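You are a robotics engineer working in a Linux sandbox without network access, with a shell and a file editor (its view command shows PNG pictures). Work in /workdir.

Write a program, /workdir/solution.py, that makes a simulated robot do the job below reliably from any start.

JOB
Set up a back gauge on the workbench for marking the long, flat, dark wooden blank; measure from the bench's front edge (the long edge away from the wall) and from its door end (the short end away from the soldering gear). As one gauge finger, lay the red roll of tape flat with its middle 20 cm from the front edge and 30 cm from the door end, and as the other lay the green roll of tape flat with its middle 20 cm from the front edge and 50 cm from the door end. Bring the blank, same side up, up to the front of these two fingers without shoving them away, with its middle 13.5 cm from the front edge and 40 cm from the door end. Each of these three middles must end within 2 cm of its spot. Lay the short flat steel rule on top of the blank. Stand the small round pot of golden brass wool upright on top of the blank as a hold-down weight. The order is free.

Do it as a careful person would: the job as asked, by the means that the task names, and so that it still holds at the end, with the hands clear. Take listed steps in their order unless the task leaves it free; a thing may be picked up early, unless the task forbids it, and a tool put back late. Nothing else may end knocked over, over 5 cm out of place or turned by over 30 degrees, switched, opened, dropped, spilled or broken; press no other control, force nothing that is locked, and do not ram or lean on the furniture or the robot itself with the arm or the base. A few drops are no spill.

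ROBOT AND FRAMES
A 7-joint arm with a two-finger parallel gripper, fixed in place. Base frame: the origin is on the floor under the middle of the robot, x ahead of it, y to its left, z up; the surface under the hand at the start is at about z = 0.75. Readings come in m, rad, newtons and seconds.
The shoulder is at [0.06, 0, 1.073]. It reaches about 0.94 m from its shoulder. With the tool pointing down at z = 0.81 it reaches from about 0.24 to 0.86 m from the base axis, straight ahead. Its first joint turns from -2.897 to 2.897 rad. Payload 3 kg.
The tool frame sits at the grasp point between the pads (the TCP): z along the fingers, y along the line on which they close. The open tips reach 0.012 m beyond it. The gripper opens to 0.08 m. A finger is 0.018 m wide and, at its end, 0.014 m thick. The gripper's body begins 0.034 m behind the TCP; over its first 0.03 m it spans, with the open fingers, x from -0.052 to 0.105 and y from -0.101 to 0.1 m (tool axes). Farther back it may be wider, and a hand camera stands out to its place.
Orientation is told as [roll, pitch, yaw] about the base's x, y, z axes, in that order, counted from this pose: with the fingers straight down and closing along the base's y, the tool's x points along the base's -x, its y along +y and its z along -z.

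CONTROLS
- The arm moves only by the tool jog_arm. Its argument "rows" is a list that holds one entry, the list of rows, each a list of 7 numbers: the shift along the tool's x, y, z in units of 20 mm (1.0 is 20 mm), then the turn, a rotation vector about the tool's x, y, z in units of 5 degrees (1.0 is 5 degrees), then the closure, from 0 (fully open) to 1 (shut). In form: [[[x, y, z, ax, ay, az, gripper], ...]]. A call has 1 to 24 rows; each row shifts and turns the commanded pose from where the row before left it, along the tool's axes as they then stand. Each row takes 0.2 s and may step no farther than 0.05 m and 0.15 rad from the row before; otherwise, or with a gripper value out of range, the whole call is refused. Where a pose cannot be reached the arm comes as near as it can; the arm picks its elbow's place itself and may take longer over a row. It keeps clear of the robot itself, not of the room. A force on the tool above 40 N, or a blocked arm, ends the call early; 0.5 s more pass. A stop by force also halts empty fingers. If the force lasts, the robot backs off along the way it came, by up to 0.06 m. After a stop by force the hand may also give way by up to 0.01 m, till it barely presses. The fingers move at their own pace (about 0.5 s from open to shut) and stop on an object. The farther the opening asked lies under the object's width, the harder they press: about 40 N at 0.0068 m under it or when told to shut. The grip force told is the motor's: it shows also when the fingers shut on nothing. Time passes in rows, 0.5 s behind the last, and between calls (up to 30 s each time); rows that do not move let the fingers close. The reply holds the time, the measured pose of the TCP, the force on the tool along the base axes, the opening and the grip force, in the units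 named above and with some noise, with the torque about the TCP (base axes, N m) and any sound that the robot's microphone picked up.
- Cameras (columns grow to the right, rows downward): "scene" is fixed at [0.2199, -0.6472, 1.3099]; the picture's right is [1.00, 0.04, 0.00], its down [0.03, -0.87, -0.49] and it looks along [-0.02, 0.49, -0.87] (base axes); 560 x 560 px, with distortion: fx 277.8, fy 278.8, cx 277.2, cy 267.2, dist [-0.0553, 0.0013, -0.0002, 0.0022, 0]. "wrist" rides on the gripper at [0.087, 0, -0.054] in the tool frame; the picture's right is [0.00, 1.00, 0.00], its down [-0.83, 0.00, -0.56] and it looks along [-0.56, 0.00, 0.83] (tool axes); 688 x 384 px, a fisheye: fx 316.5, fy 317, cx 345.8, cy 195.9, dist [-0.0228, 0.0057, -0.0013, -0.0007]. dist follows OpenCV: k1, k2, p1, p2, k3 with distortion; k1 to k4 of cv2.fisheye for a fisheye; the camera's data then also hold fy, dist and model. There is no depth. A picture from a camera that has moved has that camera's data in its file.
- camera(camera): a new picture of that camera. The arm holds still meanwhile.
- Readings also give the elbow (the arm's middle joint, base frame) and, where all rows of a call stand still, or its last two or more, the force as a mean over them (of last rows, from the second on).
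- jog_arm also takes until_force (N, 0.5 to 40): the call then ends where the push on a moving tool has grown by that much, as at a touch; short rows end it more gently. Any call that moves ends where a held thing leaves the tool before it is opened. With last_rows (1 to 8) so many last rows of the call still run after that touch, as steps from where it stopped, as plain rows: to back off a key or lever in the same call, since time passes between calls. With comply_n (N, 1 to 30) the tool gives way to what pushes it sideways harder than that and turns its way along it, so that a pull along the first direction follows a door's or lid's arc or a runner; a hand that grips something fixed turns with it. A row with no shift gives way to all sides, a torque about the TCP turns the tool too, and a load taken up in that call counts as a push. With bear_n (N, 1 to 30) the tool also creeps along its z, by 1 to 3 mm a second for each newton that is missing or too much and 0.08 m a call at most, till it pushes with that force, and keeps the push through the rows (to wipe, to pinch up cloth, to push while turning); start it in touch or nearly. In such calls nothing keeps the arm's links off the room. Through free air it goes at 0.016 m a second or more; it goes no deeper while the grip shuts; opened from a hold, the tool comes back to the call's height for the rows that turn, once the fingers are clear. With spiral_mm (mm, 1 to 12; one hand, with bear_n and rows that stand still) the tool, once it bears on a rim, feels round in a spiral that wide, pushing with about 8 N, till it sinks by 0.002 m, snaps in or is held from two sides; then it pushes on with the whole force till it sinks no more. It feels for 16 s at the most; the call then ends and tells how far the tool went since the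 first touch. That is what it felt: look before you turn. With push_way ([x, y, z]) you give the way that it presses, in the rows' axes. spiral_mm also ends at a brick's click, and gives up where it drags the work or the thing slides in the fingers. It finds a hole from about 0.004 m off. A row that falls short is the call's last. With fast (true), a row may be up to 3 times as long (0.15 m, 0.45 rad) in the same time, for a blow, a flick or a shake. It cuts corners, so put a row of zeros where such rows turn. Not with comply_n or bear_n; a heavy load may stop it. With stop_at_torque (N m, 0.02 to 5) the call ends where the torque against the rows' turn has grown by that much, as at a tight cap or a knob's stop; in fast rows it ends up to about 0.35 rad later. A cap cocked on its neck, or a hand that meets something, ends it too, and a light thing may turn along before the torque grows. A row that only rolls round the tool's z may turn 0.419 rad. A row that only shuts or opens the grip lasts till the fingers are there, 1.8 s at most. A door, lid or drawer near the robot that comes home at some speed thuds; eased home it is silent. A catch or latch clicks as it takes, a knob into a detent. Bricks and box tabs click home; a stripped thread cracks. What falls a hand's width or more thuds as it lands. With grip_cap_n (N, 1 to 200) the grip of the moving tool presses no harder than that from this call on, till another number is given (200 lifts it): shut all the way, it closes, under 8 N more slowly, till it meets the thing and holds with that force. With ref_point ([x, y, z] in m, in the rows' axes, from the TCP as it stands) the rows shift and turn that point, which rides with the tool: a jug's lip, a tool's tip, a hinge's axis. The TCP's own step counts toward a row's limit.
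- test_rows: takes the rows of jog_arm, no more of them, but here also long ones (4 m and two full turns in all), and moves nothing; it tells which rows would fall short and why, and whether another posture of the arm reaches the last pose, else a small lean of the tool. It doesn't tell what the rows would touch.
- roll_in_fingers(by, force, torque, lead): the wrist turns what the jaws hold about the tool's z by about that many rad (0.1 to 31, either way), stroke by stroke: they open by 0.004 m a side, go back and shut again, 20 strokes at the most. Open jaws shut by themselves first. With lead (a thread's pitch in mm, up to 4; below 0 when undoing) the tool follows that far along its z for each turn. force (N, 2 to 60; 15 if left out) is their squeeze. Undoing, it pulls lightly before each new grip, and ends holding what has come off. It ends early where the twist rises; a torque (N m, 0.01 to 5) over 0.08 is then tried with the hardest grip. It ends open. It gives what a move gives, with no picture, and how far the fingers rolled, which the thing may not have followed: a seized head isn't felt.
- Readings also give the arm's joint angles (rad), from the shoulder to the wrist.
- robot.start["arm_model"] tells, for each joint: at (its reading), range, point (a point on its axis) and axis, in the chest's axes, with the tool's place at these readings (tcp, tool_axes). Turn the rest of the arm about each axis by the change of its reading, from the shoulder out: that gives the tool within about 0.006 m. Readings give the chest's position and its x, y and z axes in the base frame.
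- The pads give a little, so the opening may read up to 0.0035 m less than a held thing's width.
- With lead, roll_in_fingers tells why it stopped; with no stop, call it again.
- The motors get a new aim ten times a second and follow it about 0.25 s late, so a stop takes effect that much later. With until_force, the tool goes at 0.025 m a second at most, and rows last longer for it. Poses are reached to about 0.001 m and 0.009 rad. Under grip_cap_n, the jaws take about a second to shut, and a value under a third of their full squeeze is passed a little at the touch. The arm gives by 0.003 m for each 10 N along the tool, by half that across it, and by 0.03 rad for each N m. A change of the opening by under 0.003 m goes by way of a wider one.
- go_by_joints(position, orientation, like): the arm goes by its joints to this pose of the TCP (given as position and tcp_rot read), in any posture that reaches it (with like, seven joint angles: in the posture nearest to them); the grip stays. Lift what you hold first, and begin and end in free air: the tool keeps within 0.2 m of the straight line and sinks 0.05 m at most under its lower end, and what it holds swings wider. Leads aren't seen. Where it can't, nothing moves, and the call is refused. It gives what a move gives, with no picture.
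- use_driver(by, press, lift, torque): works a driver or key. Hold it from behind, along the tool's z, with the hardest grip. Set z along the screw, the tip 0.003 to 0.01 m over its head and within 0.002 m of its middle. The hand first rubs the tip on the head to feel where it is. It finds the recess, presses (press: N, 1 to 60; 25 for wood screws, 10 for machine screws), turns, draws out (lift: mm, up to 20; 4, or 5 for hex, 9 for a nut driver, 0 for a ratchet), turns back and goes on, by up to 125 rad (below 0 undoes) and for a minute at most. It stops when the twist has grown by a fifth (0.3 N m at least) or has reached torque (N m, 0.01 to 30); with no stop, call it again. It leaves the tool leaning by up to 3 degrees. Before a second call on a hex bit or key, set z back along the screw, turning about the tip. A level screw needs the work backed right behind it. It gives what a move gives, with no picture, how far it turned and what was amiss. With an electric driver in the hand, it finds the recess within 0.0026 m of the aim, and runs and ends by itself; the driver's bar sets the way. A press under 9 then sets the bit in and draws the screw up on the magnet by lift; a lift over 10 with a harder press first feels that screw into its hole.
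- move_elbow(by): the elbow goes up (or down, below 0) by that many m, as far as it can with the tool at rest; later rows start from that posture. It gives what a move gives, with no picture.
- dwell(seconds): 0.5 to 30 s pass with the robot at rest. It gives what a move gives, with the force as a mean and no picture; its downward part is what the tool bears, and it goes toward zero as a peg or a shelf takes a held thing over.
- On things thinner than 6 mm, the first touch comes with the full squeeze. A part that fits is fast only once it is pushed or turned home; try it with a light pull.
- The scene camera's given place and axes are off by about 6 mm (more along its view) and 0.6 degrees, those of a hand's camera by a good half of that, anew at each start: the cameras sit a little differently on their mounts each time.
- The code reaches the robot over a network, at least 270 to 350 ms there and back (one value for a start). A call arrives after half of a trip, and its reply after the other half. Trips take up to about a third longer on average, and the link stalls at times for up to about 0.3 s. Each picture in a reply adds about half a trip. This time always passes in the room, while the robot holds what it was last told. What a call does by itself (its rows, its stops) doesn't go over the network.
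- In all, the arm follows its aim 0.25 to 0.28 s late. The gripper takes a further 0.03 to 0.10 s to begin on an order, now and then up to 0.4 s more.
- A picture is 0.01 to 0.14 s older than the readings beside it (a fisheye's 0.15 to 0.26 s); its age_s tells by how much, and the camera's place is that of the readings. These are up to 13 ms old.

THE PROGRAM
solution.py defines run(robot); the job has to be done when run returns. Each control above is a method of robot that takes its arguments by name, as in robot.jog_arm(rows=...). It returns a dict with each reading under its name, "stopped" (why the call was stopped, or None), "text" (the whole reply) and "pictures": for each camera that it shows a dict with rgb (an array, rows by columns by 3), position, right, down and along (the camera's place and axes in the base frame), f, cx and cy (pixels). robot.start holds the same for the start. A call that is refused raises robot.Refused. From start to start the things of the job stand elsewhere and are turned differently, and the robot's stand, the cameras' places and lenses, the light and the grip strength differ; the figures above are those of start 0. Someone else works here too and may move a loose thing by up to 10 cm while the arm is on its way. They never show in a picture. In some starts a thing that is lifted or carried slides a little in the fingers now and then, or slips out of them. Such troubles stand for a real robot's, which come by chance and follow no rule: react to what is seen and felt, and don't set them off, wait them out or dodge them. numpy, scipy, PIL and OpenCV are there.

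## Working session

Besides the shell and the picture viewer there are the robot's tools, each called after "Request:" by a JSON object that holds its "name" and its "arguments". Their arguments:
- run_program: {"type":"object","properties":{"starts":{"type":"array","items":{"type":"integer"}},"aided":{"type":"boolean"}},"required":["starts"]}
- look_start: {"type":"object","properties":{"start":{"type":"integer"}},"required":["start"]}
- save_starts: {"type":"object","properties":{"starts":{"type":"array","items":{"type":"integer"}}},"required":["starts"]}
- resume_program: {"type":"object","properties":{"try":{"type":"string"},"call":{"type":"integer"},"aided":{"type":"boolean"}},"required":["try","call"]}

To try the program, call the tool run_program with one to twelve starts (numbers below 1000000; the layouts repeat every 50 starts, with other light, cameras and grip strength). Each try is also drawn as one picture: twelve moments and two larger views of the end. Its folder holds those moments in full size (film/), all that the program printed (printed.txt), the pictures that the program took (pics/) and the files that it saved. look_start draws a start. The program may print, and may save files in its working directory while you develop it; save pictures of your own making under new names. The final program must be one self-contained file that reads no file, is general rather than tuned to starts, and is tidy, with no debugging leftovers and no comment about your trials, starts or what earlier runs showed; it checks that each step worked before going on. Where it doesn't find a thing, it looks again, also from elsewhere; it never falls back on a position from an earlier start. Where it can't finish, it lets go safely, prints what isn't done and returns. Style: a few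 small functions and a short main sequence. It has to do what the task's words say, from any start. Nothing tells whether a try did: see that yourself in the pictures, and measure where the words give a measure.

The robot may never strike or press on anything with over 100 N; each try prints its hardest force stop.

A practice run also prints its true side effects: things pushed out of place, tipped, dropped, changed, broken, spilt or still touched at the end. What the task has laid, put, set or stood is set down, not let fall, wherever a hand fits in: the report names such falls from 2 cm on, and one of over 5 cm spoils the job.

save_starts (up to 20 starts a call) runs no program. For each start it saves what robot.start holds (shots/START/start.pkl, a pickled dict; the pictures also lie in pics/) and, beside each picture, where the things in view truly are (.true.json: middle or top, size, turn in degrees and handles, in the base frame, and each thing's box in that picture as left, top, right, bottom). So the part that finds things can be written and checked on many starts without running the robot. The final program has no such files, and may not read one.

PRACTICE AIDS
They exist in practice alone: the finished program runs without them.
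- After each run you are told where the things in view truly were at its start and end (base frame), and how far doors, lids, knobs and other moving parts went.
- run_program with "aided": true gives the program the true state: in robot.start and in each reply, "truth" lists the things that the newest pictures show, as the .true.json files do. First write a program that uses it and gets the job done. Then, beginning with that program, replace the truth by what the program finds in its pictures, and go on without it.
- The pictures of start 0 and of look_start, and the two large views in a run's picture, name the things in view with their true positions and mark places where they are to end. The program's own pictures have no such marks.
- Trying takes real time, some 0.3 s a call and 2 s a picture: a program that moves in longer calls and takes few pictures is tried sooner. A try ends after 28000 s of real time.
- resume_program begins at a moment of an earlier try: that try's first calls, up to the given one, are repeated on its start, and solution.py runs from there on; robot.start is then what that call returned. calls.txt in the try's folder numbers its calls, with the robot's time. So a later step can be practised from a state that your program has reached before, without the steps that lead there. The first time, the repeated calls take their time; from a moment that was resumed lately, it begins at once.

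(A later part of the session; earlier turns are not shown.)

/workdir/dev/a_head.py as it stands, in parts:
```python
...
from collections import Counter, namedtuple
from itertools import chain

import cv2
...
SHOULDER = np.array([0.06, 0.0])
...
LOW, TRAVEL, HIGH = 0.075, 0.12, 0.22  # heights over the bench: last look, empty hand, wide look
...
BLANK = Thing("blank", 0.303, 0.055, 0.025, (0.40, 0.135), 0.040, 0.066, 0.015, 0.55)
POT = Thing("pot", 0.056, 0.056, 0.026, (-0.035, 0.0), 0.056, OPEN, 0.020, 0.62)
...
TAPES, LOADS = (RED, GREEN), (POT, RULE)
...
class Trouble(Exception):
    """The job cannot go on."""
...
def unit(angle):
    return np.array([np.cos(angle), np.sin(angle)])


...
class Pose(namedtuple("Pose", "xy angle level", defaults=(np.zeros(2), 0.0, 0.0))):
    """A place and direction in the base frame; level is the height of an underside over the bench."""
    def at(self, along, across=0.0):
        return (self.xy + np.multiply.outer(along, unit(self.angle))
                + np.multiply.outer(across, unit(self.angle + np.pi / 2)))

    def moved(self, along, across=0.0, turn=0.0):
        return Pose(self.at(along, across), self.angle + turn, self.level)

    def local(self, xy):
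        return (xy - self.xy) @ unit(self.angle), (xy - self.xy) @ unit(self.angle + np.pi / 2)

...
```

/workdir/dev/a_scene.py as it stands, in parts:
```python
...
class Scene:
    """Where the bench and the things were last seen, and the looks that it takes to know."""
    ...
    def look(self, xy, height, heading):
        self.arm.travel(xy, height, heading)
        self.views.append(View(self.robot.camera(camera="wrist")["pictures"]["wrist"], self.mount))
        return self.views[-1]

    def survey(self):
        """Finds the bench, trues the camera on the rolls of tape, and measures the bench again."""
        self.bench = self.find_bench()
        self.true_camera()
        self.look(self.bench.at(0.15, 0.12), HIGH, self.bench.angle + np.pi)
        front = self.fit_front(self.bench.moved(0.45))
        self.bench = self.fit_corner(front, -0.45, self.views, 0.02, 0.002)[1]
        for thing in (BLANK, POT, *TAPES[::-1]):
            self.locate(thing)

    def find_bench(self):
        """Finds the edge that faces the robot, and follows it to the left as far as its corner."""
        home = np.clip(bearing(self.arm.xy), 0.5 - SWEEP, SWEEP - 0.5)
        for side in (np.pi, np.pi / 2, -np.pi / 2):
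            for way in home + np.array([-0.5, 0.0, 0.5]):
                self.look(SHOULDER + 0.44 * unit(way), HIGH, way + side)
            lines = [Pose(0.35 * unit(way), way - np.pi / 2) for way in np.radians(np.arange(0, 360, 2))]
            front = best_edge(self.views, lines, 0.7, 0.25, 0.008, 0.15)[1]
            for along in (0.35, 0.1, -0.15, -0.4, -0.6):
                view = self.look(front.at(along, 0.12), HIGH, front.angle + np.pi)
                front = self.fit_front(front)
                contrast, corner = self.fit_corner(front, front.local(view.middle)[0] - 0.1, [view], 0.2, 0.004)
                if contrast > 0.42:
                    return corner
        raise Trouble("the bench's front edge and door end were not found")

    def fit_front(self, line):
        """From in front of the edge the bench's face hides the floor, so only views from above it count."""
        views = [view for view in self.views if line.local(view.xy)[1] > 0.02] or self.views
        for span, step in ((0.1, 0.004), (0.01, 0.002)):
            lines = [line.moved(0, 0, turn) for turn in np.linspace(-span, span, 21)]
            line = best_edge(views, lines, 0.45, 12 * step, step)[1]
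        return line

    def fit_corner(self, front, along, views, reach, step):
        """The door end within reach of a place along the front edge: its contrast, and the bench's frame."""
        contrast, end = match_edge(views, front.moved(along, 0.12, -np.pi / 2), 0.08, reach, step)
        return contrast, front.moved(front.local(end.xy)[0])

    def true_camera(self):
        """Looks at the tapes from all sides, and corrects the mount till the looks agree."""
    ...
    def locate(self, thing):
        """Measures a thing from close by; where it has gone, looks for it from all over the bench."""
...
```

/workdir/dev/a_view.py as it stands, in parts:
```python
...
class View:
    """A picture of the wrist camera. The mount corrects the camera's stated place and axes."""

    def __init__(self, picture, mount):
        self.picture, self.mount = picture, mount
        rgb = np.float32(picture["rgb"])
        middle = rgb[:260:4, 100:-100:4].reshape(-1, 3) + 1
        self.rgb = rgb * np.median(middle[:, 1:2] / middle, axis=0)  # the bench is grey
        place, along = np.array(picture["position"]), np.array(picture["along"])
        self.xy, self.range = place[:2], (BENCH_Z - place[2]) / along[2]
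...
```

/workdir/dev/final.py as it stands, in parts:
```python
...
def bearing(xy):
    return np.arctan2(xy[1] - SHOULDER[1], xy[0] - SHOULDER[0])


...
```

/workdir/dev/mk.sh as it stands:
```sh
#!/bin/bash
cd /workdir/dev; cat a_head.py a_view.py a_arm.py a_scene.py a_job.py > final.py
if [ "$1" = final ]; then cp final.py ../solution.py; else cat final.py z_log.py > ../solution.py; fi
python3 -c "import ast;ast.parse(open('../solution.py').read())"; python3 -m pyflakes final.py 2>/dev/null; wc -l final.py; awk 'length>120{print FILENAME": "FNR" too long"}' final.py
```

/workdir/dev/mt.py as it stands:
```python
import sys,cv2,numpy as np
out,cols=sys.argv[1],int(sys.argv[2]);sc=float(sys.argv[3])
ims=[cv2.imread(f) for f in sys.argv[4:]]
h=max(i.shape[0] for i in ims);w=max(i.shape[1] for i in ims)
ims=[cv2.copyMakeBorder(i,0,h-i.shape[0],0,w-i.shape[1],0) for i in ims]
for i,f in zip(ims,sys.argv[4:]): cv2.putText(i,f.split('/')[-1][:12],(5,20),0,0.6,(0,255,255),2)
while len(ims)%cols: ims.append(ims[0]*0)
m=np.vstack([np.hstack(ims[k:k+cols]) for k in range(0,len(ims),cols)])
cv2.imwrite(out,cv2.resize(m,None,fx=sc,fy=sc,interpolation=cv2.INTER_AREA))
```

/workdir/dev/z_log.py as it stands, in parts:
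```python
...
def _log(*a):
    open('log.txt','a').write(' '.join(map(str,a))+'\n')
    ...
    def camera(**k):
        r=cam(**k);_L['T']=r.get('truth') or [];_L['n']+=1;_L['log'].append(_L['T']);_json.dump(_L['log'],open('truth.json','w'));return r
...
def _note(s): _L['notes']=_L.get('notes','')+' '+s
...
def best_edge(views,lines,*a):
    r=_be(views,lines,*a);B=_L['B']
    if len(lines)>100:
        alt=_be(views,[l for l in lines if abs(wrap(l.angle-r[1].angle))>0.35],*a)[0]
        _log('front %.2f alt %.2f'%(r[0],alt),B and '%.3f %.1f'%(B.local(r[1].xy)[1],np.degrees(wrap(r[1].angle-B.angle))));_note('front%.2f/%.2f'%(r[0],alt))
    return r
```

```bash
cd /workdir/dev && python3 - <<'E'
p='a_scene.py';s=open(p).read()
old=s[s.index('    def survey(self):'):s.index('    def fit_corner(')]
new='''    def survey(self):
        """Finds the bench, trues the camera on the rolls of tape, and measures the bench again."""
        self.bench = self.find_bench()
        self.true_camera()
        self.look(self.bench.at(0.15, 0.12), HIGH, self.bench.angle + np.pi)
        front = self.fit_front(self.bench.moved(0.45))[1]
        self.bench = self.fit_corner(front, -0.45, self.views, 0.02, 0.002)[1]
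        for thing in (BLANK, POT, *TAPES[::-1]):
            self.locate(thing)

    def find_bench(self):
        """Looks for the edge that faces the robot, first where the fixed camera points and then to the sides."""
        home = bearing(View(self.robot.start["pictures"]["scene"], self.mount).middle)
        lines = [Pose(0.35 * unit(way), way - np.pi / 2) for way in np.radians(np.arange(0, 360, 2))]
        for side, swing in product((np.pi, np.pi / 2, -np.pi / 2), (0, -0.8, 0.8)):
            views = [self.look(SHOULDER + 0.44 * unit(way), HIGH, way + side)
                     for way in home + swing + np.array([-0.5, 0.0, 0.5])]
            contrast, front = best_edge(views, lines, 0.7, 0.25, 0.008, 0.15)
            if contrast > 0.25 and (corner := self.find_corner(front)):
                return corner
        raise Trouble("the bench's front edge and door end were not found")

    def find_corner(self, front):
        """Follows an edge to the left as far as its corner; None if it fades or does not end."""
        for along in (0.35, 0.1, -0.15, -0.4, -0.6):
            view = self.look(front.at(along, 0.12), HIGH, front.angle + np.pi)
            contrast, front = self.fit_front(front)
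            if contrast < 0.17:
                break
            contrast, corner = self.fit_corner(front, front.local(view.middle)[0] - 0.1, [view], 0.2, 0.004)
            if contrast > 0.42:
                return corner
        return None

    def fit_front(self, line):
        """The front edge near a line: its contrast, and itself. The bench's face hides it from in front."""
        views = [view for view in self.views if line.local(view.xy)[1] > 0.02] or self.views
        for span, step in ((0.1, 0.004), (0.01, 0.002)):
            lines = [line.moved(0, 0, turn) for turn in np.linspace(-span, span, 21)]
            contrast, line = best_edge(views, lines, 0.45, 12 * step, step)
        return contrast, line

'''
s=s.replace(old,new);open(p,'w').write(s)
p='a_head.py';s=open(p).read()
s=s.replace('from itertools import chain\n','from itertools import chain, product\n');open(p,'w').write(s)
p='a_view.py';s=open(p).read()
s=s.replace('"""A picture of the wrist camera. The mount corrects','"""A picture, and the middle of what it shows. The mount corrects');open(p,'w').write(s)
p='z_log.py';s=open(p).read()
s+='''
_ff=Scene.fit_front
def _f2(self,l):
    r=_ff(self,l);_log('fine %.2f'%r[0]);_note('f%.2f'%r[0]);return r
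Scene.fit_front=_f2
'''
open(p,'w').write(s)
E
./mk.sh; cat > chk.py <<'E'
"""usage: paste lines 'name topx topy yaw redx redy greenx greeny blankx blanky'"""
import sys,numpy as np
for l in sys.stdin:
    n,*a=l.split();a=list(map(float,a));y=np.radians(a[2]);u=np.array([np.cos(y),np.sin(y)]);v=np.array([-u[1],u[0]]);o=np.array(a[:2])-.52*u-.13*v
    print(n,*['%.1f mm'%(1000*np.linalg.norm(np.array(a[3+2*k:5+2*k])-o-s[0]*u-s[1]*v)) for k,s in enumerate([(.3,.2),(.5,.2),(.4,.135)])])
E
```

```text
851 final.py
```

Request:
{"name": "run_program", "arguments": {"starts": [106,156,206,111,112,113,114,115,116,117]}}

```text
start 106: the program ran to its end; ended at 320 s after 169 calls; force stops 0; side effects: none; picture: runs/038_start106/film.png
truly, at the start (base frame, m): insulating tape middle [0.38, 0.57, 0.759], turned 0.0 degrees; workbench front top [0.42, 0.37, 0.75], turned 0.0 degrees; insulating tape middle [0.28, 0.57, 0.759], turned 0.0 degrees; dark timber offcut middle [0.743, 0.363, 0.765], turned 0.0 degrees; steel rule middle [0.47, 0.59, 0.751], turned 0.0 degrees; brass wool tip cleaner middle [0.503, 0.519, 0.763], turned -3.0 degrees
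truly, at the end (base frame, m): insulating tape middle [0.197, 0.444, 0.759], turned 0.0 degrees; workbench front top [0.42, 0.37, 0.75], turned 0.0 degrees; insulating tape middle [0.397, 0.442, 0.759], turned 0.0 degrees; dark timber offcut middle [0.299, 0.381, 0.765], turned 3.0 degrees; steel rule middle [0.37, 0.382, 0.776], turned 2.0 degrees; brass wool tip cleaner middle [0.266, 0.379, 0.788], turned -2.0 degrees; tweezers leg middle [0.34, 0.714, 0.755], turned to -0.0 degrees (shut 0.0, open 4.0); steel tweezers middle [0.342, 0.703, 0.751], turned -83.0 degrees; desoldering pump middle [0.175, 0.673, 0.759], turned 55.0 degrees; player front panel middle [0.578, 0.672, 0.789], turned 85.0 degrees; pump plunger middle [0.199, 0.708, 0.763], slid to 0.034 (shut 0.0, open 0.036); red lead plug middle [0.508, 0.727, 0.789], turned -23.0 degrees; black lead plug middle [0.492, 0.734, 0.789], turned -23.0 degrees; blown fuse middle [0.28, 0.738, 0.756], turned 76.0 degrees; red test probe middle [0.396, 0.746, 0.755], turned -65.0 degrees; large cross screwdriver middle [0.624, 0.624, 0.795], turned -88.0 degrees
truly, parts that move: pump release button slides from 0 (shut) to 2 (open) mm: -0 at the start, -0 to -0 on the way, -0 at the end; pump plunger slides from 0 (shut) to 36 (open) mm: 34 at the start, 34 to 34 on the way, 34 at the end; tweezers leg turns from 0 (shut) to 4 (open) degrees: -0 at the start, -0 to -0 on the way, -0 at the end; narrow ribbon cable turns from -12 (shut) to 80 (open) degrees: 2 at the start, 2 to 2 on the way, 2 at the end; wide ribbon cable turns from -12 (shut) to 80 (open) degrees: -0 at the start, -0 to -0 on the way, -0 at the end; meter dial turns from 0 (shut) to 180 (open) degrees: 90 at the start, 90 to 90 on the way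, 90 at the end
end t=320 pics=48 cpu=18  front0.22/0.20 front0.13/0.11 front0.27/0.15 f0.30 f0.27 f0.29 red gre bla pot rul

start 156: the program ran to its end; ended at 305 s after 170 calls; force stops 0; side effects: none; picture: runs/038_start156/film.png
truly, at the start (base frame, m): insulating tape middle [0.38, 0.57, 0.759], turned 0.0 degrees; workbench front top [0.42, 0.37, 0.75], turned 0.0 degrees; insulating tape middle [0.28, 0.57, 0.759], turned 0.0 degrees; dark timber offcut middle [0.743, 0.363, 0.765], turned 0.0 degrees; steel rule middle [0.47, 0.59, 0.751], turned 0.0 degrees; brass wool tip cleaner middle [0.503, 0.519, 0.763], turned -3.0 degrees; desoldering pump middle [0.175, 0.673, 0.759], turned 55.0 degrees; pump release button middle [0.186, 0.689, 0.771], slid to -0.0 (shut 0.0, open 0.002); pump plunger middle [0.199, 0.708, 0.763], slid to 0.034 (shut 0.0, open 0.036); tweezers leg middle [0.34, 0.714, 0.755], turned to -0.0 degrees (shut 0.0, open 4.0); steel tweezers middle [0.342, 0.703, 0.751], turned -83.0 degrees; blown fuse middle [0.28, 0.738, 0.756], turned 76.0 degrees
truly, at the end (base frame, m): insulating tape middle [0.197, 0.443, 0.759], turned 0.0 degrees; workbench front top [0.42, 0.37, 0.75], turned 0.0 degrees; insulating tape middle [0.397, 0.444, 0.759], turned 0.0 degrees; dark timber offcut middle [0.298, 0.381, 0.765], turned 2.0 degrees; steel rule middle [0.368, 0.381, 0.776], turned 2.0 degrees; brass wool tip cleaner middle [0.265, 0.379, 0.788], turned -6.0 degrees; tweezers leg middle [0.34, 0.714, 0.755], turned to -0.0 degrees (shut 0.0, open 4.0); steel tweezers middle [0.342, 0.703, 0.751], turned -83.0 degrees; desoldering pump middle [0.175, 0.673, 0.759], turned 55.0 degrees; player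 front panel middle [0.578, 0.672, 0.789], turned 85.0 degrees; pump plunger middle [0.199, 0.708, 0.763], slid to 0.034 (shut 0.0, open 0.036); red lead plug middle [0.508, 0.727, 0.789], turned -23.0 degrees; black lead plug middle [0.492, 0.734, 0.789], turned -23.0 degrees; blown fuse middle [0.28, 0.738, 0.756], turned 76.0 degrees; red test probe middle [0.396, 0.746, 0.755], turned -65.0 degrees; large cross screwdriver middle [0.624, 0.624, 0.795], turned -88.0 degrees
truly, parts that move: pump release button slides from 0 (shut) to 2 (open) mm: -0 at the start, -0 to -0 on the way, -0 at the end; pump plunger slides from 0 (shut) to 36 (open) mm: 34 at the start, 34 to 34 on the way, 34 at the end; tweezers leg turns from 0 (shut) to 4 (open) degrees: -0 at the start, -0 to -0 on the way, -0 at the end; narrow ribbon cable turns from -12 (shut) to 80 (open) degrees: 2 at the start, 2 to 2 on the way, 2 at the end; wide ribbon cable turns from -12 (shut) to 80 (open) degrees: -0 at the start, -0 to -0 on the way, -0 at the end; volume shaft turns from 0 (shut) to 270 (open) degrees: 0 at the start, 0 to 0 on the way, 0 at the end; meter dial turns from 0 (shut) to 180 (open) degrees: 90 at the start, 90 to 90 on the way, 90 at the end
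end t=305 pics=46 cpu=17  front0.32/0.19 f0.29 f0.25 f0.26 red gre bla pot:NOPICK pot rul

start 206: the program ran to its end; ended at 314 s after 176 calls; force stops 0; side effects: none; picture: runs/038_start206/film.png
truly, at the start (base frame, m): insulating tape middle [0.38, 0.57, 0.759], turned 0.0 degrees; workbench front top [0.42, 0.37, 0.75], turned 0.0 degrees; insulating tape middle [0.28, 0.57, 0.759], turned 0.0 degrees; dark timber offcut middle [0.743, 0.363, 0.765], turned 0.0 degrees; steel rule middle [0.47, 0.59, 0.751], turned 0.0 degrees; brass wool tip cleaner middle [0.503, 0.519, 0.763], turned -3.0 degrees
truly, at the end (base frame, m): insulating tape middle [0.195, 0.442, 0.759], turned 0.0 degrees; workbench front top [0.42, 0.37, 0.75], turned 0.0 degrees; insulating tape middle [0.396, 0.446, 0.759], turned 1.0 degrees; dark timber offcut middle [0.298, 0.38, 0.765], turned 2.0 degrees; steel rule middle [0.37, 0.381, 0.776], turned 2.0 degrees; brass wool tip cleaner middle [0.268, 0.377, 0.788], turned -5.0 degrees; tweezers leg middle [0.34, 0.714, 0.755], turned to -0.0 degrees (shut 0.0, open 4.0); steel tweezers middle [0.342, 0.703, 0.751], turned -83.0 degrees; desoldering pump middle [0.175, 0.673, 0.759], turned 55.0 degrees; player front panel middle [0.578, 0.672, 0.789], turned 85.0 degrees; red lead plug middle [0.508, 0.727, 0.789], turned -23.0 degrees; black lead plug middle [0.492, 0.734, 0.789], turned -23.0 degrees; pump plunger middle [0.199, 0.708, 0.763], slid to 0.034 (shut 0.0, open 0.036); blown fuse middle [0.28, 0.738, 0.756], turned 76.0 degrees; red test probe middle [0.396, 0.746, 0.755], turned -65.0 degrees; large cross screwdriver middle [0.624, 0.624, 0.795], turned -88.0 degrees
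truly, parts that move: pump plunger slides from 0 (shut) to 36 (open) mm: 34 at the start, 34 to 34 on the way, 34 at the end; tweezers leg turns from 0 (shut) to 4 (open) degrees: -0 at the start, -0 to -0 on the way, -0 at the end; narrow ribbon cable turns from -12 (shut) to 80 (open) degrees: 2 at the start, 2 to 2 on the way, 2 at the end; wide ribbon cable turns from -12 (shut) to 80 (open) degrees: -0 at the start, -0 to -0 on the way, -0 at the end; pump release button slides from 0 (shut) to 2 (open) mm: -0 at the start, -0 to -0 on the way, -0 at the end; meter dial turns from 0 (shut) to 180 (open) degrees: 90 at the start, 90 to 90 on the way, 90 at the end
end t=313 pics=45 cpu=17  front0.31/0.17 f0.29 f0.35 f0.32 red gre bla STOPPED bla pot rul

start 111: the program ran to its end; ended at 284 s after 157 calls; force stops 0; side effects: none; picture: runs/038_start111/film.png
truly, at the start (base frame, m): insulating tape middle [0.318, 0.629, 0.759], turned -45.0 degrees; workbench front top [0.205, 0.46, 0.75], turned -45.0 degrees; insulating tape middle [0.254, 0.694, 0.759], turned 114.0 degrees; dark timber offcut middle [0.193, 0.388, 0.765], turned -45.0 degrees; steel rule middle [0.396, 0.58, 0.751], turned -45.0 degrees; brass wool tip cleaner middle [0.39, 0.543, 0.764], turned 37.0 degrees; player front panel middle [0.53, 0.562, 0.789], turned 40.0 degrees; large cross screwdriver middle [0.529, 0.495, 0.795], turned -133.0 degrees; player top cover middle [0.606, 0.507, 0.765], turned -50.0 degrees; red lead plug middle [0.519, 0.65, 0.789], turned -68.0 degrees; black lead plug middle [0.513, 0.666, 0.789], turned -68.0 degrees; white vape middle [0.662, 0.518, 0.791], turned -31.0 degrees; soldering iron middle [0.723, 0.292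, 0.789], turned 45.0 degrees; oval cap middle [0.645, 0.578, 0.792], turned -67.0 degrees; meter dial middle [0.553, 0.683, 0.796], turned to 90.0 degrees (shut 0.0, open 180.0); multimeter middle [0.571, 0.69, 0.787], turned -68.0 degrees
truly, at the end (base frame, m): insulating tape middle [0.098, 0.668, 0.759], turned -41.0 degrees; workbench front top [0.205, 0.46, 0.75], turned -45.0 degrees; insulating tape middle [0.238, 0.529, 0.759], turned 114.0 degrees; dark timber offcut middle [0.127, 0.553, 0.765], turned -43.0 degrees; steel rule middle [0.177, 0.505, 0.776], turned 137.0 degrees; brass wool tip cleaner middle [0.102, 0.576, 0.788], turned 69.0 degrees; tweezers leg middle [0.392, 0.76, 0.755], turned to -0.0 degrees (shut 0.0, open 4.0); steel tweezers middle [0.385, 0.751, 0.751], turned -128.0 degrees; desoldering pump middle [0.246, 0.848, 0.759], turned 10.0 degrees; player front panel middle [0.53, 0.562, 0.789], turned 40.0 degrees; pump plunger middle [0.287, 0.855, 0.763], slid to 0.034 (shut 0.0, open 0.036); red lead plug middle [0.519, 0.65, 0.789], turned -68.0 degrees; black lead plug middle [0.513, 0.666, 0.789], turned -68.0 degrees; blown fuse middle [0.366, 0.819, 0.756], turned 31.0 degrees; red test probe middle [0.453, 0.743, 0.755], turned -110.0 degrees; large cross screwdriver middle [0.529, 0.495, 0.795], turned -133.0 degrees
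truly, parts that move: meter dial turns from 0 (shut) to 180 (open) degrees: 90 at the start, 90 to 90 on the way, 90 at the end; tweezers leg turns from 0 (shut) to 4 (open) degrees: -0 at the start, -0 to -0 on the way, -0 at the end; pump plunger slides from 0 (shut) to 36 (open) mm: 34 at the start, 34 to 34 on the way, 34 at the end; pump release button slides from 0 (shut) to 2 (open) mm: -0 at the start, -0 to -0 on the way, -0 at the end; narrow ribbon cable turns from -12 (shut) to 80 (open) degrees: 2 at the start, 2 to 2 on the way, 2 at the end; wide ribbon cable turns from -12 (shut) to 80 (open) degrees: -0 at the start, -0 to -0 on the way, -0 at the end; volume shaft turns from 0 (shut) to 270 (open) degrees: 0 at the start, 0 to 0 on the way, 0 at the end
end t=284 pics=43 cpu=16  front0.57/0.16 f0.42 f0.41 f0.42 f0.41 f0.35 red gre bla pot rul

start 112: the program ran to its end; ended at 298 s after 164 calls; force stops 0; side effects: none; picture: runs/038_start112/film.png
truly, at the start (base frame, m): insulating tape middle [0.389, 0.629, 0.759], turned -45.0 degrees; workbench front top [0.276, 0.46, 0.75], turned -45.0 degrees; insulating tape middle [0.307, 0.674, 0.759], turned 10.0 degrees; dark timber offcut middle [0.436, 0.198, 0.765], turned -45.0 degrees; steel rule middle [0.466, 0.58, 0.751], turned -45.0 degrees; brass wool tip cleaner middle [0.487, 0.574, 0.764], turned 29.0 degrees
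truly, at the end (base frame, m): insulating tape middle [0.17, 0.667, 0.759], turned -44.0 degrees; workbench front top [0.276, 0.46, 0.75], turned -45.0 degrees; insulating tape middle [0.311, 0.528, 0.759], turned 10.0 degrees; dark timber offcut middle [0.198, 0.554, 0.765], turned -43.0 degrees; steel rule middle [0.249, 0.506, 0.776], turned -43.0 degrees; brass wool tip cleaner middle [0.175, 0.574, 0.788], turned 45.0 degrees; tweezers leg middle [0.463, 0.76, 0.755], turned to -0.0 degrees (shut 0.0, open 4.0); steel tweezers middle [0.456, 0.751, 0.751], turned -128.0 degrees; desoldering pump middle [0.316, 0.848, 0.759], turned 10.0 degrees; player front panel middle [0.601, 0.562, 0.789], turned 40.0 degrees; pump plunger middle [0.358, 0.855, 0.763], slid to 0.034 (shut 0.0, open 0.036); red lead plug middle [0.59, 0.65, 0.789], turned -68.0 degrees; black lead plug middle [0.583, 0.667, 0.789], turned -68.0 degrees; blown fuse middle [0.437, 0.819, 0.756], turned 31.0 degrees; red test probe middle [0.524, 0.743, 0.755], turned -110.0 degrees; large cross screwdriver middle [0.6, 0.495, 0.795], turned -133.0 degrees
truly, parts that move: tweezers leg turns from 0 (shut) to 4 (open) degrees: -0 at the start, -0 to -0 on the way, -0 at the end; pump plunger slides from 0 (shut) to 36 (open) mm: 34 at the start, 34 to 34 on the way, 34 at the end; pump release button slides from 0 (shut) to 2 (open) mm: -0 at the start, -0 to -0 on the way, -0 at the end; meter dial turns from 0 (shut) to 180 (open) degrees: 90 at the start, 90 to 90 on the way, 90 at the end; narrow ribbon cable turns from -12 (shut) to 80 (open) degrees: 2 at the start, 2 to 2 on the way, 2 at the end
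end t=298 pics=46 cpu=17  front0.62/0.18 f0.46 f0.41 f0.38 f0.38 f0.38 red gre moved:bla bla pot rul

start 113: the program ran to its end; ended at 322 s after 175 calls; force stops 0; side effects: none; picture: runs/038_start113/film.png
truly, at the start (base frame, m): insulating tape middle [0.337, 0.593, 0.759], turned -111.0 degrees; workbench front top [0.24, 0.424, 0.75], turned -45.0 degrees; insulating tape middle [0.283, 0.665, 0.759], turned -45.0 degrees; dark timber offcut middle [0.326, 0.279, 0.765], turned -45.0 degrees; steel rule middle [0.431, 0.545, 0.751], turned -45.0 degrees; brass wool tip cleaner middle [0.418, 0.514, 0.764], turned -41.0 degrees
truly, at the end (base frame, m): insulating tape middle [0.132, 0.633, 0.759], turned -112.0 degrees; workbench front top [0.24, 0.424, 0.75], turned -45.0 degrees; insulating tape middle [0.274, 0.492, 0.759], turned -45.0 degrees; dark timber offcut middle [0.162, 0.516, 0.765], turned -42.0 degrees; steel rule middle [0.21, 0.468, 0.776], turned 137.0 degrees; brass wool tip cleaner middle [0.138, 0.537, 0.788], turned -24.0 degrees; tweezers leg middle [0.428, 0.724, 0.755], turned to -0.0 degrees (shut 0.0, open 4.0); desoldering pump middle [0.281, 0.812, 0.759], turned 10.0 degrees; steel tweezers middle [0.421, 0.715, 0.751], turned -128.0 degrees; player front panel middle [0.565, 0.526, 0.789], turned 40.0 degrees; pump plunger middle [0.323, 0.82, 0.763], slid to 0.034 (shut 0.0, open 0.036); red lead plug middle [0.555, 0.614, 0.789], turned -68.0 degrees; black lead plug middle [0.548, 0.631, 0.789], turned -68.0 degrees; blown fuse middle [0.402, 0.783, 0.756], turned 31.0 degrees; red test probe middle [0.489, 0.707, 0.755], turned -110.0 degrees; large cross screwdriver middle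 [0.564, 0.46, 0.795], turned -133.0 degrees
truly, parts that move: tweezers leg turns from 0 (shut) to 4 (open) degrees: -0 at the start, -0 to -0 on the way, -0 at the end; pump plunger slides from 0 (shut) to 36 (open) mm: 34 at the start, 34 to 34 on the way, 34 at the end; narrow ribbon cable turns from -12 (shut) to 80 (open) degrees: 2 at the start, 2 to 2 on the way, 2 at the end; pump release button slides from 0 (shut) to 2 (open) mm: -0 at the start, -0 to -0 on the way, -0 at the end; meter dial turns from 0 (shut) to 180 (open) degrees: 90 at the start, 90 to 90 on the way, 90 at the end; wide ribbon cable turns from -12 (shut) to 80 (open) degrees: -0 at the start, -0 to -0 on the way, -0 at the end; volume shaft turns from 0 (shut) to 270 (open) degrees: 0 at the start, 0 to 0 on the way, 0 at the end
end t=321 pics=45 cpu=17  front0.66/0.14 f0.53 f0.51 f0.52 f0.52 f0.39 red gre bla bla pot rul

start 114: the program ran to its end; ended at 299 s after 160 calls; force stops 0; side effects: none; picture: runs/038_start114/film.png
truly, at the start (base frame, m): insulating tape middle [0.305, 0.64, 0.759], turned 48.0 degrees; workbench front top [0.205, 0.46, 0.75], turned -45.0 degrees; insulating tape middle [0.247, 0.7, 0.759], turned -45.0 degrees; dark timber offcut middle [0.45, 0.179, 0.765], turned -45.0 degrees; steel rule middle [0.396, 0.58, 0.751], turned -45.0 degrees; brass wool tip cleaner middle [0.426, 0.59, 0.764], turned 39.0 degrees; player front panel middle [0.53, 0.562, 0.789], turned 40.0 degrees; large cross screwdriver middle [0.529, 0.495, 0.795], turned -133.0 degrees; player top cover middle [0.606, 0.507, 0.765], turned -50.0 degrees; soldering iron middle [0.723, 0.292, 0.789], turned 45.0 degrees; white vape middle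 [0.662, 0.518, 0.791], turned -31.0 degrees; red lead plug middle [0.52, 0.65, 0.789], turned -68.0 degrees; black lead plug middle [0.513, 0.666, 0.789], turned -68.0 degrees; oval cap middle [0.645, 0.578, 0.792], turned -67.0 degrees; iron stand middle [0.731, 0.3, 0.779], turned -45.0 degrees
truly, at the end (base frame, m): insulating tape middle [0.098, 0.667, 0.759], turned 51.0 degrees; workbench front top [0.205, 0.46, 0.75], turned -45.0 degrees; insulating tape middle [0.239, 0.527, 0.759], turned -46.0 degrees; dark timber offcut middle [0.128, 0.553, 0.765], turned -43.0 degrees; steel rule middle [0.178, 0.504, 0.776], turned 137.0 degrees; brass wool tip cleaner middle [0.104, 0.575, 0.788], turned 71.0 degrees; tweezers leg middle [0.392, 0.759, 0.755], turned to -0.0 degrees (shut 0.0, open 4.0); steel tweezers middle [0.385, 0.751, 0.751], turned -128.0 degrees; desoldering pump middle [0.246, 0.848, 0.759], turned 10.0 degrees; player front panel middle [0.53, 0.562, 0.789], turned 40.0 degrees; red lead plug middle [0.52, 0.65, 0.789], turned -68.0 degrees; pump plunger middle [0.287, 0.855, 0.763], slid to 0.034 (shut 0.0, open 0.036); black lead plug middle [0.513, 0.666, 0.789], turned -68.0 degrees; blown fuse middle [0.367, 0.819, 0.756], turned 31.0 degrees; red test probe middle [0.454, 0.743, 0.755], turned -110.0 degrees; large cross screwdriver middle [0.529, 0.495, 0.795], turned -133.0 degrees
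truly, parts that move: tweezers leg turns from 0 (shut) to 4 (open) degrees: -0 at the start, -0 to -0 on the way, -0 at the end; meter dial turns from 0 (shut) to 180 (open) degrees: 90 at the start, 90 to 90 on the way, 90 at the end; pump plunger slides from 0 (shut) to 36 (open) mm: 34 at the start, 34 to 34 on the way, 34 at the end; pump release button slides from 0 (shut) to 2 (open) mm: -0 at the start, -0 to -0 on the way, -0 at the end; narrow ribbon cable turns from -12 (shut) to 80 (open) degrees: 2 at the start, 2 to 2 on the way, 2 at the end; wide ribbon cable turns from -12 (shut) to 80 (open) degrees: -0 at the start, -0 to -0 on the way, -0 at the end
end t=299 pics=44 cpu=16  front0.41/0.19 f0.52 f0.49 f0.48 f0.44 f0.35 red gre bla pot rul

start 115: the program ran to its end; ended at 292 s after 161 calls; force stops 0; side effects: none; picture: runs/038_start115/film.png
truly, at the start (base frame, m): insulating tape middle [0.336, 0.655, 0.759], turned 11.0 degrees; workbench front top [0.24, 0.495, 0.75], turned -45.0 degrees; insulating tape middle [0.283, 0.735, 0.759], turned -45.0 degrees; dark timber offcut middle [0.609, 0.234, 0.765], turned -45.0 degrees; steel rule middle [0.431, 0.615, 0.751], turned -45.0 degrees; brass wool tip cleaner middle [0.466, 0.621, 0.764], turned -49.0 degrees; player front panel middle [0.565, 0.597, 0.789], turned 40.0 degrees; large cross screwdriver middle [0.564, 0.531, 0.795], turned -133.0 degrees; player top cover middle [0.641, 0.542, 0.765], turned -50.0 degrees; red lead plug middle [0.555, 0.685, 0.789], turned -68.0 degrees; black lead plug middle [0.548, 0.702, 0.789], turned -68.0 degrees; white vape middle [0.697, 0.554, 0.791], turned -31.0 degrees; oval cap middle [0.681, 0.613,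 0.792], turned -67.0 degrees; meter dial middle [0.588, 0.718, 0.796], turned to 90.0 degrees (shut 0.0, open 180.0); soldering iron middle [0.758, 0.327, 0.789], turned 45.0 degrees
truly, at the end (base frame, m): insulating tape middle [0.134, 0.703, 0.759], turned 10.0 degrees; workbench front top [0.24, 0.495, 0.75], turned -45.0 degrees; insulating tape middle [0.275, 0.561, 0.759], turned -45.0 degrees; dark timber offcut middle [0.163, 0.586, 0.765], turned -43.0 degrees; steel rule middle [0.213, 0.537, 0.776], turned 137.0 degrees; brass wool tip cleaner middle [0.138, 0.606, 0.788], turned -32.0 degrees; tweezers leg middle [0.428, 0.795, 0.755], turned to -0.0 degrees (shut 0.0, open 4.0); steel tweezers middle [0.421, 0.786, 0.751], turned -128.0 degrees; desoldering pump middle [0.281, 0.883, 0.759], turned 10.0 degrees; player front panel middle [0.565, 0.597, 0.789], turned 40.0 degrees; red lead plug middle [0.555, 0.685, 0.789], turned -68.0 degrees; black lead plug middle [0.548, 0.702, 0.789], turned -68.0 degrees; pump plunger middle [0.323, 0.89, 0.763], slid to 0.034 (shut 0.0, open 0.036); blown fuse middle [0.402, 0.854, 0.756], turned 31.0 degrees; red test probe middle [0.489, 0.778, 0.755], turned -110.0 degrees; large cross screwdriver middle [0.564, 0.531, 0.795], turned -133.0 degrees
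truly, parts that move: meter dial turns from 0 (shut) to 180 (open) degrees: 90 at the start, 90 to 90 on the way, 90 at the end; tweezers leg turns from 0 (shut) to 4 (open) degrees: -0 at the start, -0 to -0 on the way, -0 at the end; pump plunger slides from 0 (shut) to 36 (open) mm: 34 at the start, 34 to 34 on the way, 34 at the end; pump release button slides from 0 (shut) to 2 (open) mm: -0 at the start, -0 to -0 on the way, -0 at the end; narrow ribbon cable turns from -12 (shut) to 80 (open) degrees: 2 at the start, 2 to 2 on the way, 2 at the end; wide ribbon cable turns from -12 (shut) to 80 (open) degrees: -0 at the start, -0 to -0 on the way, -0 at the end; volume shaft turns from 0 (shut) to 270 (open) degrees: 0 at the start, 0 to 0 on the way, 0 at the end; top grey drawer unit drawer slides from 0 (shut) to 455 (open) mm: 0 at the start, 0 to 0 on the way, 0 at the end
end t=292 pics=44 cpu=16  front0.58/0.18 f0.52 f0.50 f0.50 f0.50 f0.39 red gre bla pot rul

start 116: the program ran to its end; ended at 356 s after 196 calls; force stops 0; side effects: none; picture: runs/038_start116/film.png
truly, at the start (base frame, m): insulating tape middle [0.318, 0.559, 0.759], turned -45.0 degrees; workbench front top [0.205, 0.389, 0.75], turned -45.0 degrees; insulating tape middle [0.273, 0.64, 0.759], turned -68.0 degrees; dark timber offcut middle [0.31, 0.21, 0.765], turned -45.0 degrees; steel rule middle [0.396, 0.509, 0.751], turned -45.0 degrees; brass wool tip cleaner middle [0.417, 0.446, 0.764], turned -45.0 degrees; desoldering pump middle [0.246, 0.777, 0.759], turned 10.0 degrees; pump plunger middle [0.287, 0.784, 0.763], slid to 0.034 (shut 0.0, open 0.036); tweezers leg middle [0.392, 0.689, 0.755], turned to -0.0 degrees (shut 0.0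, open 4.0); steel tweezers middle [0.385, 0.68, 0.751], turned -128.0 degrees; blown fuse middle [0.366, 0.748, 0.756], turned 31.0 degrees; red test probe middle [0.453, 0.672, 0.755], turned -110.0 degrees; blue thread tape middle [0.265, 0.873, 0.756], turned -45.0 degrees
truly, at the end (base frame, m): insulating tape middle [0.099, 0.596, 0.759], turned -45.0 degrees; workbench front top [0.205, 0.389, 0.75], turned -45.0 degrees; insulating tape middle [0.24, 0.456, 0.759], turned -69.0 degrees; dark timber offcut middle [0.127, 0.483, 0.765], turned -43.0 degrees; steel rule middle [0.177, 0.433, 0.776], turned 137.0 degrees; brass wool tip cleaner middle [0.103, 0.505, 0.788], turned -28.0 degrees; tweezers leg middle [0.392, 0.689, 0.755], turned to -0.0 degrees (shut 0.0, open 4.0); steel tweezers middle [0.385, 0.68, 0.751], turned -128.0 degrees; desoldering pump middle [0.246, 0.777, 0.759], turned 10.0 degrees; player front panel middle [0.53, 0.491, 0.789], turned 40.0 degrees; pump plunger middle [0.287, 0.784, 0.763], slid to 0.034 (shut 0.0, open 0.036); red lead plug middle [0.519, 0.579, 0.789], turned -68.0 degrees; black lead plug middle [0.513, 0.596, 0.789], turned -68.0 degrees; blown fuse middle [0.366, 0.748, 0.756], turned 31.0 degrees; red test probe middle [0.453, 0.672, 0.755], turned -110.0 degrees; large cross screwdriver middle [0.529, 0.425, 0.795], turned -133.0 degrees
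truly, parts that move: pump plunger slides from 0 (shut) to 36 (open) mm: 34 at the start, 34 to 34 on the way, 34 at the end; tweezers leg turns from 0 (shut) to 4 (open) degrees: -0 at the start, -0 to -0 on the way, -0 at the end; meter dial turns from 0 (shut) to 180 (open) degrees: 90 at the start, 90 to 90 on the way, 90 at the end; pump release button slides from 0 (shut) to 2 (open) mm: -0 at the start, -0 to -0 on the way, -0 at the end; narrow ribbon cable turns from -12 (shut) to 80 (open) degrees: 2 at the start, 2 to 2 on the way, 2 at the end; select button slides from 0 (shut) to 2 (open) mm: -0 at the start, -0 to -0 on the way, -0 at the end; wide ribbon cable turns from -12 (shut) to 80 (open) degrees: -0 at the start, -0 to -0 on the way, -0 at the end
end t=356 pics=50 cpu=22  front0.36/0.18 f0.48 f0.47 f0.46 f0.43 f0.33 red gre bla STOPPED bla pot rul LOST rul

start 117: the program ran to its end; ended at 630 s after 335 calls; force stops 0; side effects: none; picture: runs/038_start117/film.png
truly, at the start (base frame, m): insulating tape middle [0.675, 0.185, 0.759], turned 58.0 degrees; workbench front top [0.47, 0.13, 0.75], turned -90.0 degrees; insulating tape middle [0.64, 0.286, 0.759], turned -78.0 degrees; dark timber offcut middle [0.5, -0.086, 0.765], turned -90.0 degrees; steel rule middle [0.69, 0.08, 0.751], turned -90.0 degrees; brass wool tip cleaner middle [0.699, 0.076, 0.764], turned -146.0 degrees; desoldering pump middle [0.773, 0.375, 0.759], turned -35.0 degrees; tweezers leg middle [0.814, 0.21, 0.755], turned to -0.0 degrees (shut 0.0, open 4.0); pump plunger middle [0.808, 0.351, 0.763], slid to 0.034 (shut 0.0, open 0.036); black lead plug middle [0.834, 0.058, 0.789], turned -113.0 degrees; player front panel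 middle [0.772, -0.028, 0.789], turned -5.0 degrees; red test probe middle [0.846, 0.154, 0.755], turned -155.0 degrees; red test lead middle [0.866, 0.145, 0.763]; black test probe middle [0.852, 0.135, 0.755], turned -155.0 degrees
truly, at the end (base frame, m): insulating tape middle [0.542, 0.354, 0.759], turned 59.0 degrees; workbench front top [0.47, 0.13, 0.75], turned -90.0 degrees; insulating tape middle [0.539, 0.154, 0.759], turned -78.0 degrees; dark timber offcut middle [0.48, 0.252, 0.765], turned -88.0 degrees; steel rule middle [0.565, 0.148, 0.77], turned -88.0 degrees; brass wool tip cleaner middle [0.48, 0.291, 0.788], turned -138.0 degrees; player front panel middle [0.772, -0.028, 0.789], turned -5.0 degrees; tweezers leg middle [0.814, 0.21, 0.755], turned to -0.0 degrees (shut 0.0, open 4.0); red lead plug middle [0.827, 0.042, 0.789], turned -113.0 degrees; black lead plug middle [0.834, 0.058, 0.789], turned -113.0 degrees; large cross screwdriver middle [0.724, -0.074, 0.795], turned -178.0 degrees; red test probe middle [0.846, 0.154, 0.755], turned -155.0 degrees; red test lead middle [0.866, 0.145, 0.763]; black test probe middle [0.852, 0.135, 0.755], turned -155.0 degrees; meter dial middle [0.874, 0.042, 0.796], turned to 90.0 degrees (shut 0.0, open 180.0); desoldering pump middle [0.773, 0.375, 0.759], turned -35.0 degrees
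truly, parts that move: tweezers leg turns from 0 (shut) to 4 (open) degrees: -0 at the start, -0 to -0 on the way, -0 at the end; pump plunger slides from 0 (shut) to 36 (open) mm: 34 at the start, 34 to 34 on the way, 34 at the end; meter dial turns from 0 (shut) to 180 (open) degrees: 90 at the start, 90 to 90 on the way, 90 at the end; narrow ribbon cable turns from -12 (shut) to 80 (open) degrees: 2 at the start, 2 to 2 on the way, 2 at the end; pump release button slides from 0 (shut) to 2 (open) mm: -0 at the start, -0 to -0 on the way, -0 at the end; wide ribbon cable turns from -12 (shut) to 80 (open) degrees: -0 at the start, -0 to -0 on the way, -0 at the end; volume shaft turns from 0 (shut) to 270 (open) degrees: 0 at the start, 0 to 0 on the way, 0 at the end
Stopped: the rule could not be put in place. Not done: rule
end t=630 pics=87 cpu=55  front0.48/0.18 f0.42 f0.34 f0.28 f0.24 f0.35 red gre bla pot LOST pot LOST pot LOST moved:pot pot rul LOST rul LOST rul:NOPICK rul:NOPICK rul:NOPICK rul:NOPICK rul:NOPICK rul:NOPICK rul:NOPICK rul:NOPICK
```

```bash
cd /workdir; grep -n -A60 "CARRY rule False" runs/038_start117/log.txt | grep -v "see .* \(red\|green\|pot\|blank\)" | sed -n 1,75p | cut -c1-170; ls runs/038_start117/pics/*wrist.png | wc -l; python3 dev/mt.py dev/m.png 2 1 $(ls runs/038_start117/pics/*wrist.png | sed -n '63,64p;86,87p')
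```

```text
171:CARRY rule False (0.566 0.369) goal (0.471 0.140) hd 2 h 0.0399 gap 0.0107 None t=342
172-   short stopped in row 2: the held thing left the tool; the commanded pose is  [] h 0.0450
177- close 54 blank 0.17 True t=349
178-REVIEW blank 0.0014 True
179-  see 55 rule 0.87 (0.565 0.369) 0 0.000 
180- close 55 rule 0.12 True t=353
181-REVIEW rule 0.2532 False
182-  see 56 rule 0.87 (0.566 0.368) -0 0.000 
183- close 56 rule 0.075 True t=356
184-   short stopped in row 20: the force on the tool changed by as much as was ask [] h 0.0134
185-PICK rule True (0.566 0.368) hd -0 h 0.0129 gap 0.0169 t=371
186- via (0.518 0.254)
187-   short stopped in row 14: the held thing left the tool; the commanded pose is [] h 0.0493
188:CARRY rule False (0.475 0.150) goal (0.471 0.140) hd 2 h 0.0493 gap 0.0132 stopped in row 14: the held thing left the tool; the commanded pose is now the measured one
193- close 57 blank 0.17 True t=384
194-REVIEW blank 0.0018 True
198-  see 58 rule 0.57/0.68/0.47 (0.494 0.235) 2 0.000 
199- close 58 rule 0.12 False t=388
200-  see 59 rule 0.55/0.28/0.73/0.56 (0.506 0.225) 2 0.019 
203-  see 60 rule 0.46/0.66/0.51 (0.506 0.225) 2 0.019 
204- close 60 rule 0.12 False t=397
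205-  see 61 rule 0.60/0.58/0.52 (0.481 0.227) 1 0.000 
208-  see 62 rule 0.53/0.73/0.47 (0.506 0.225) 2 0.019 
209- close 62 rule 0.12 False t=408
212-  see 63 rule 0.53/0.74/0.52 (0.505 0.225) 2 0.019 
213- close 63 rule 0.12 True t=411
214-REVIEW rule 0.0911 False
216-  see 64 rule 0.56/0.71/0.51 (0.506 0.225) 2 0.019 
217- close 64 rule 0.075 True t=415
218-PICK rule False (0.505 0.225) hd -178 h 0.0259 gap 0.0359 t=428
223- close 65 blank 0.17 True t=435
224-REVIEW blank 0.0014 True
227-  see 66 rule 0.53/0.72/0.52 (0.505 0.225) 2 0.019 
228- close 66 rule 0.12 True t=438
229-REVIEW rule 0.0908 False
231-  see 67 rule 0.53/0.70/0.51 (0.505 0.226) 2 0.019 
232- close 67 rule 0.075 True t=443
233-PICK rule False (0.505 0.225) hd -178 h 0.0260 gap 0.0362 t=456
238- close 68 blank 0.17 True t=463
239-REVIEW blank 0.0022 True
242-  see 69 rule 0.61/0.74/0.52 (0.506 0.225) 2 0.019 
243- close 69 rule 0.12 True t=466
244-REVIEW rule 0.0915 False
246-  see 70 rule 0.53/0.72/0.49 (0.506 0.226) 2 0.019 
247- close 70 rule 0.075 True t=471
248-PICK rule False (0.505 0.225) hd -178 h 0.0258 gap 0.0360 t=484
88
```

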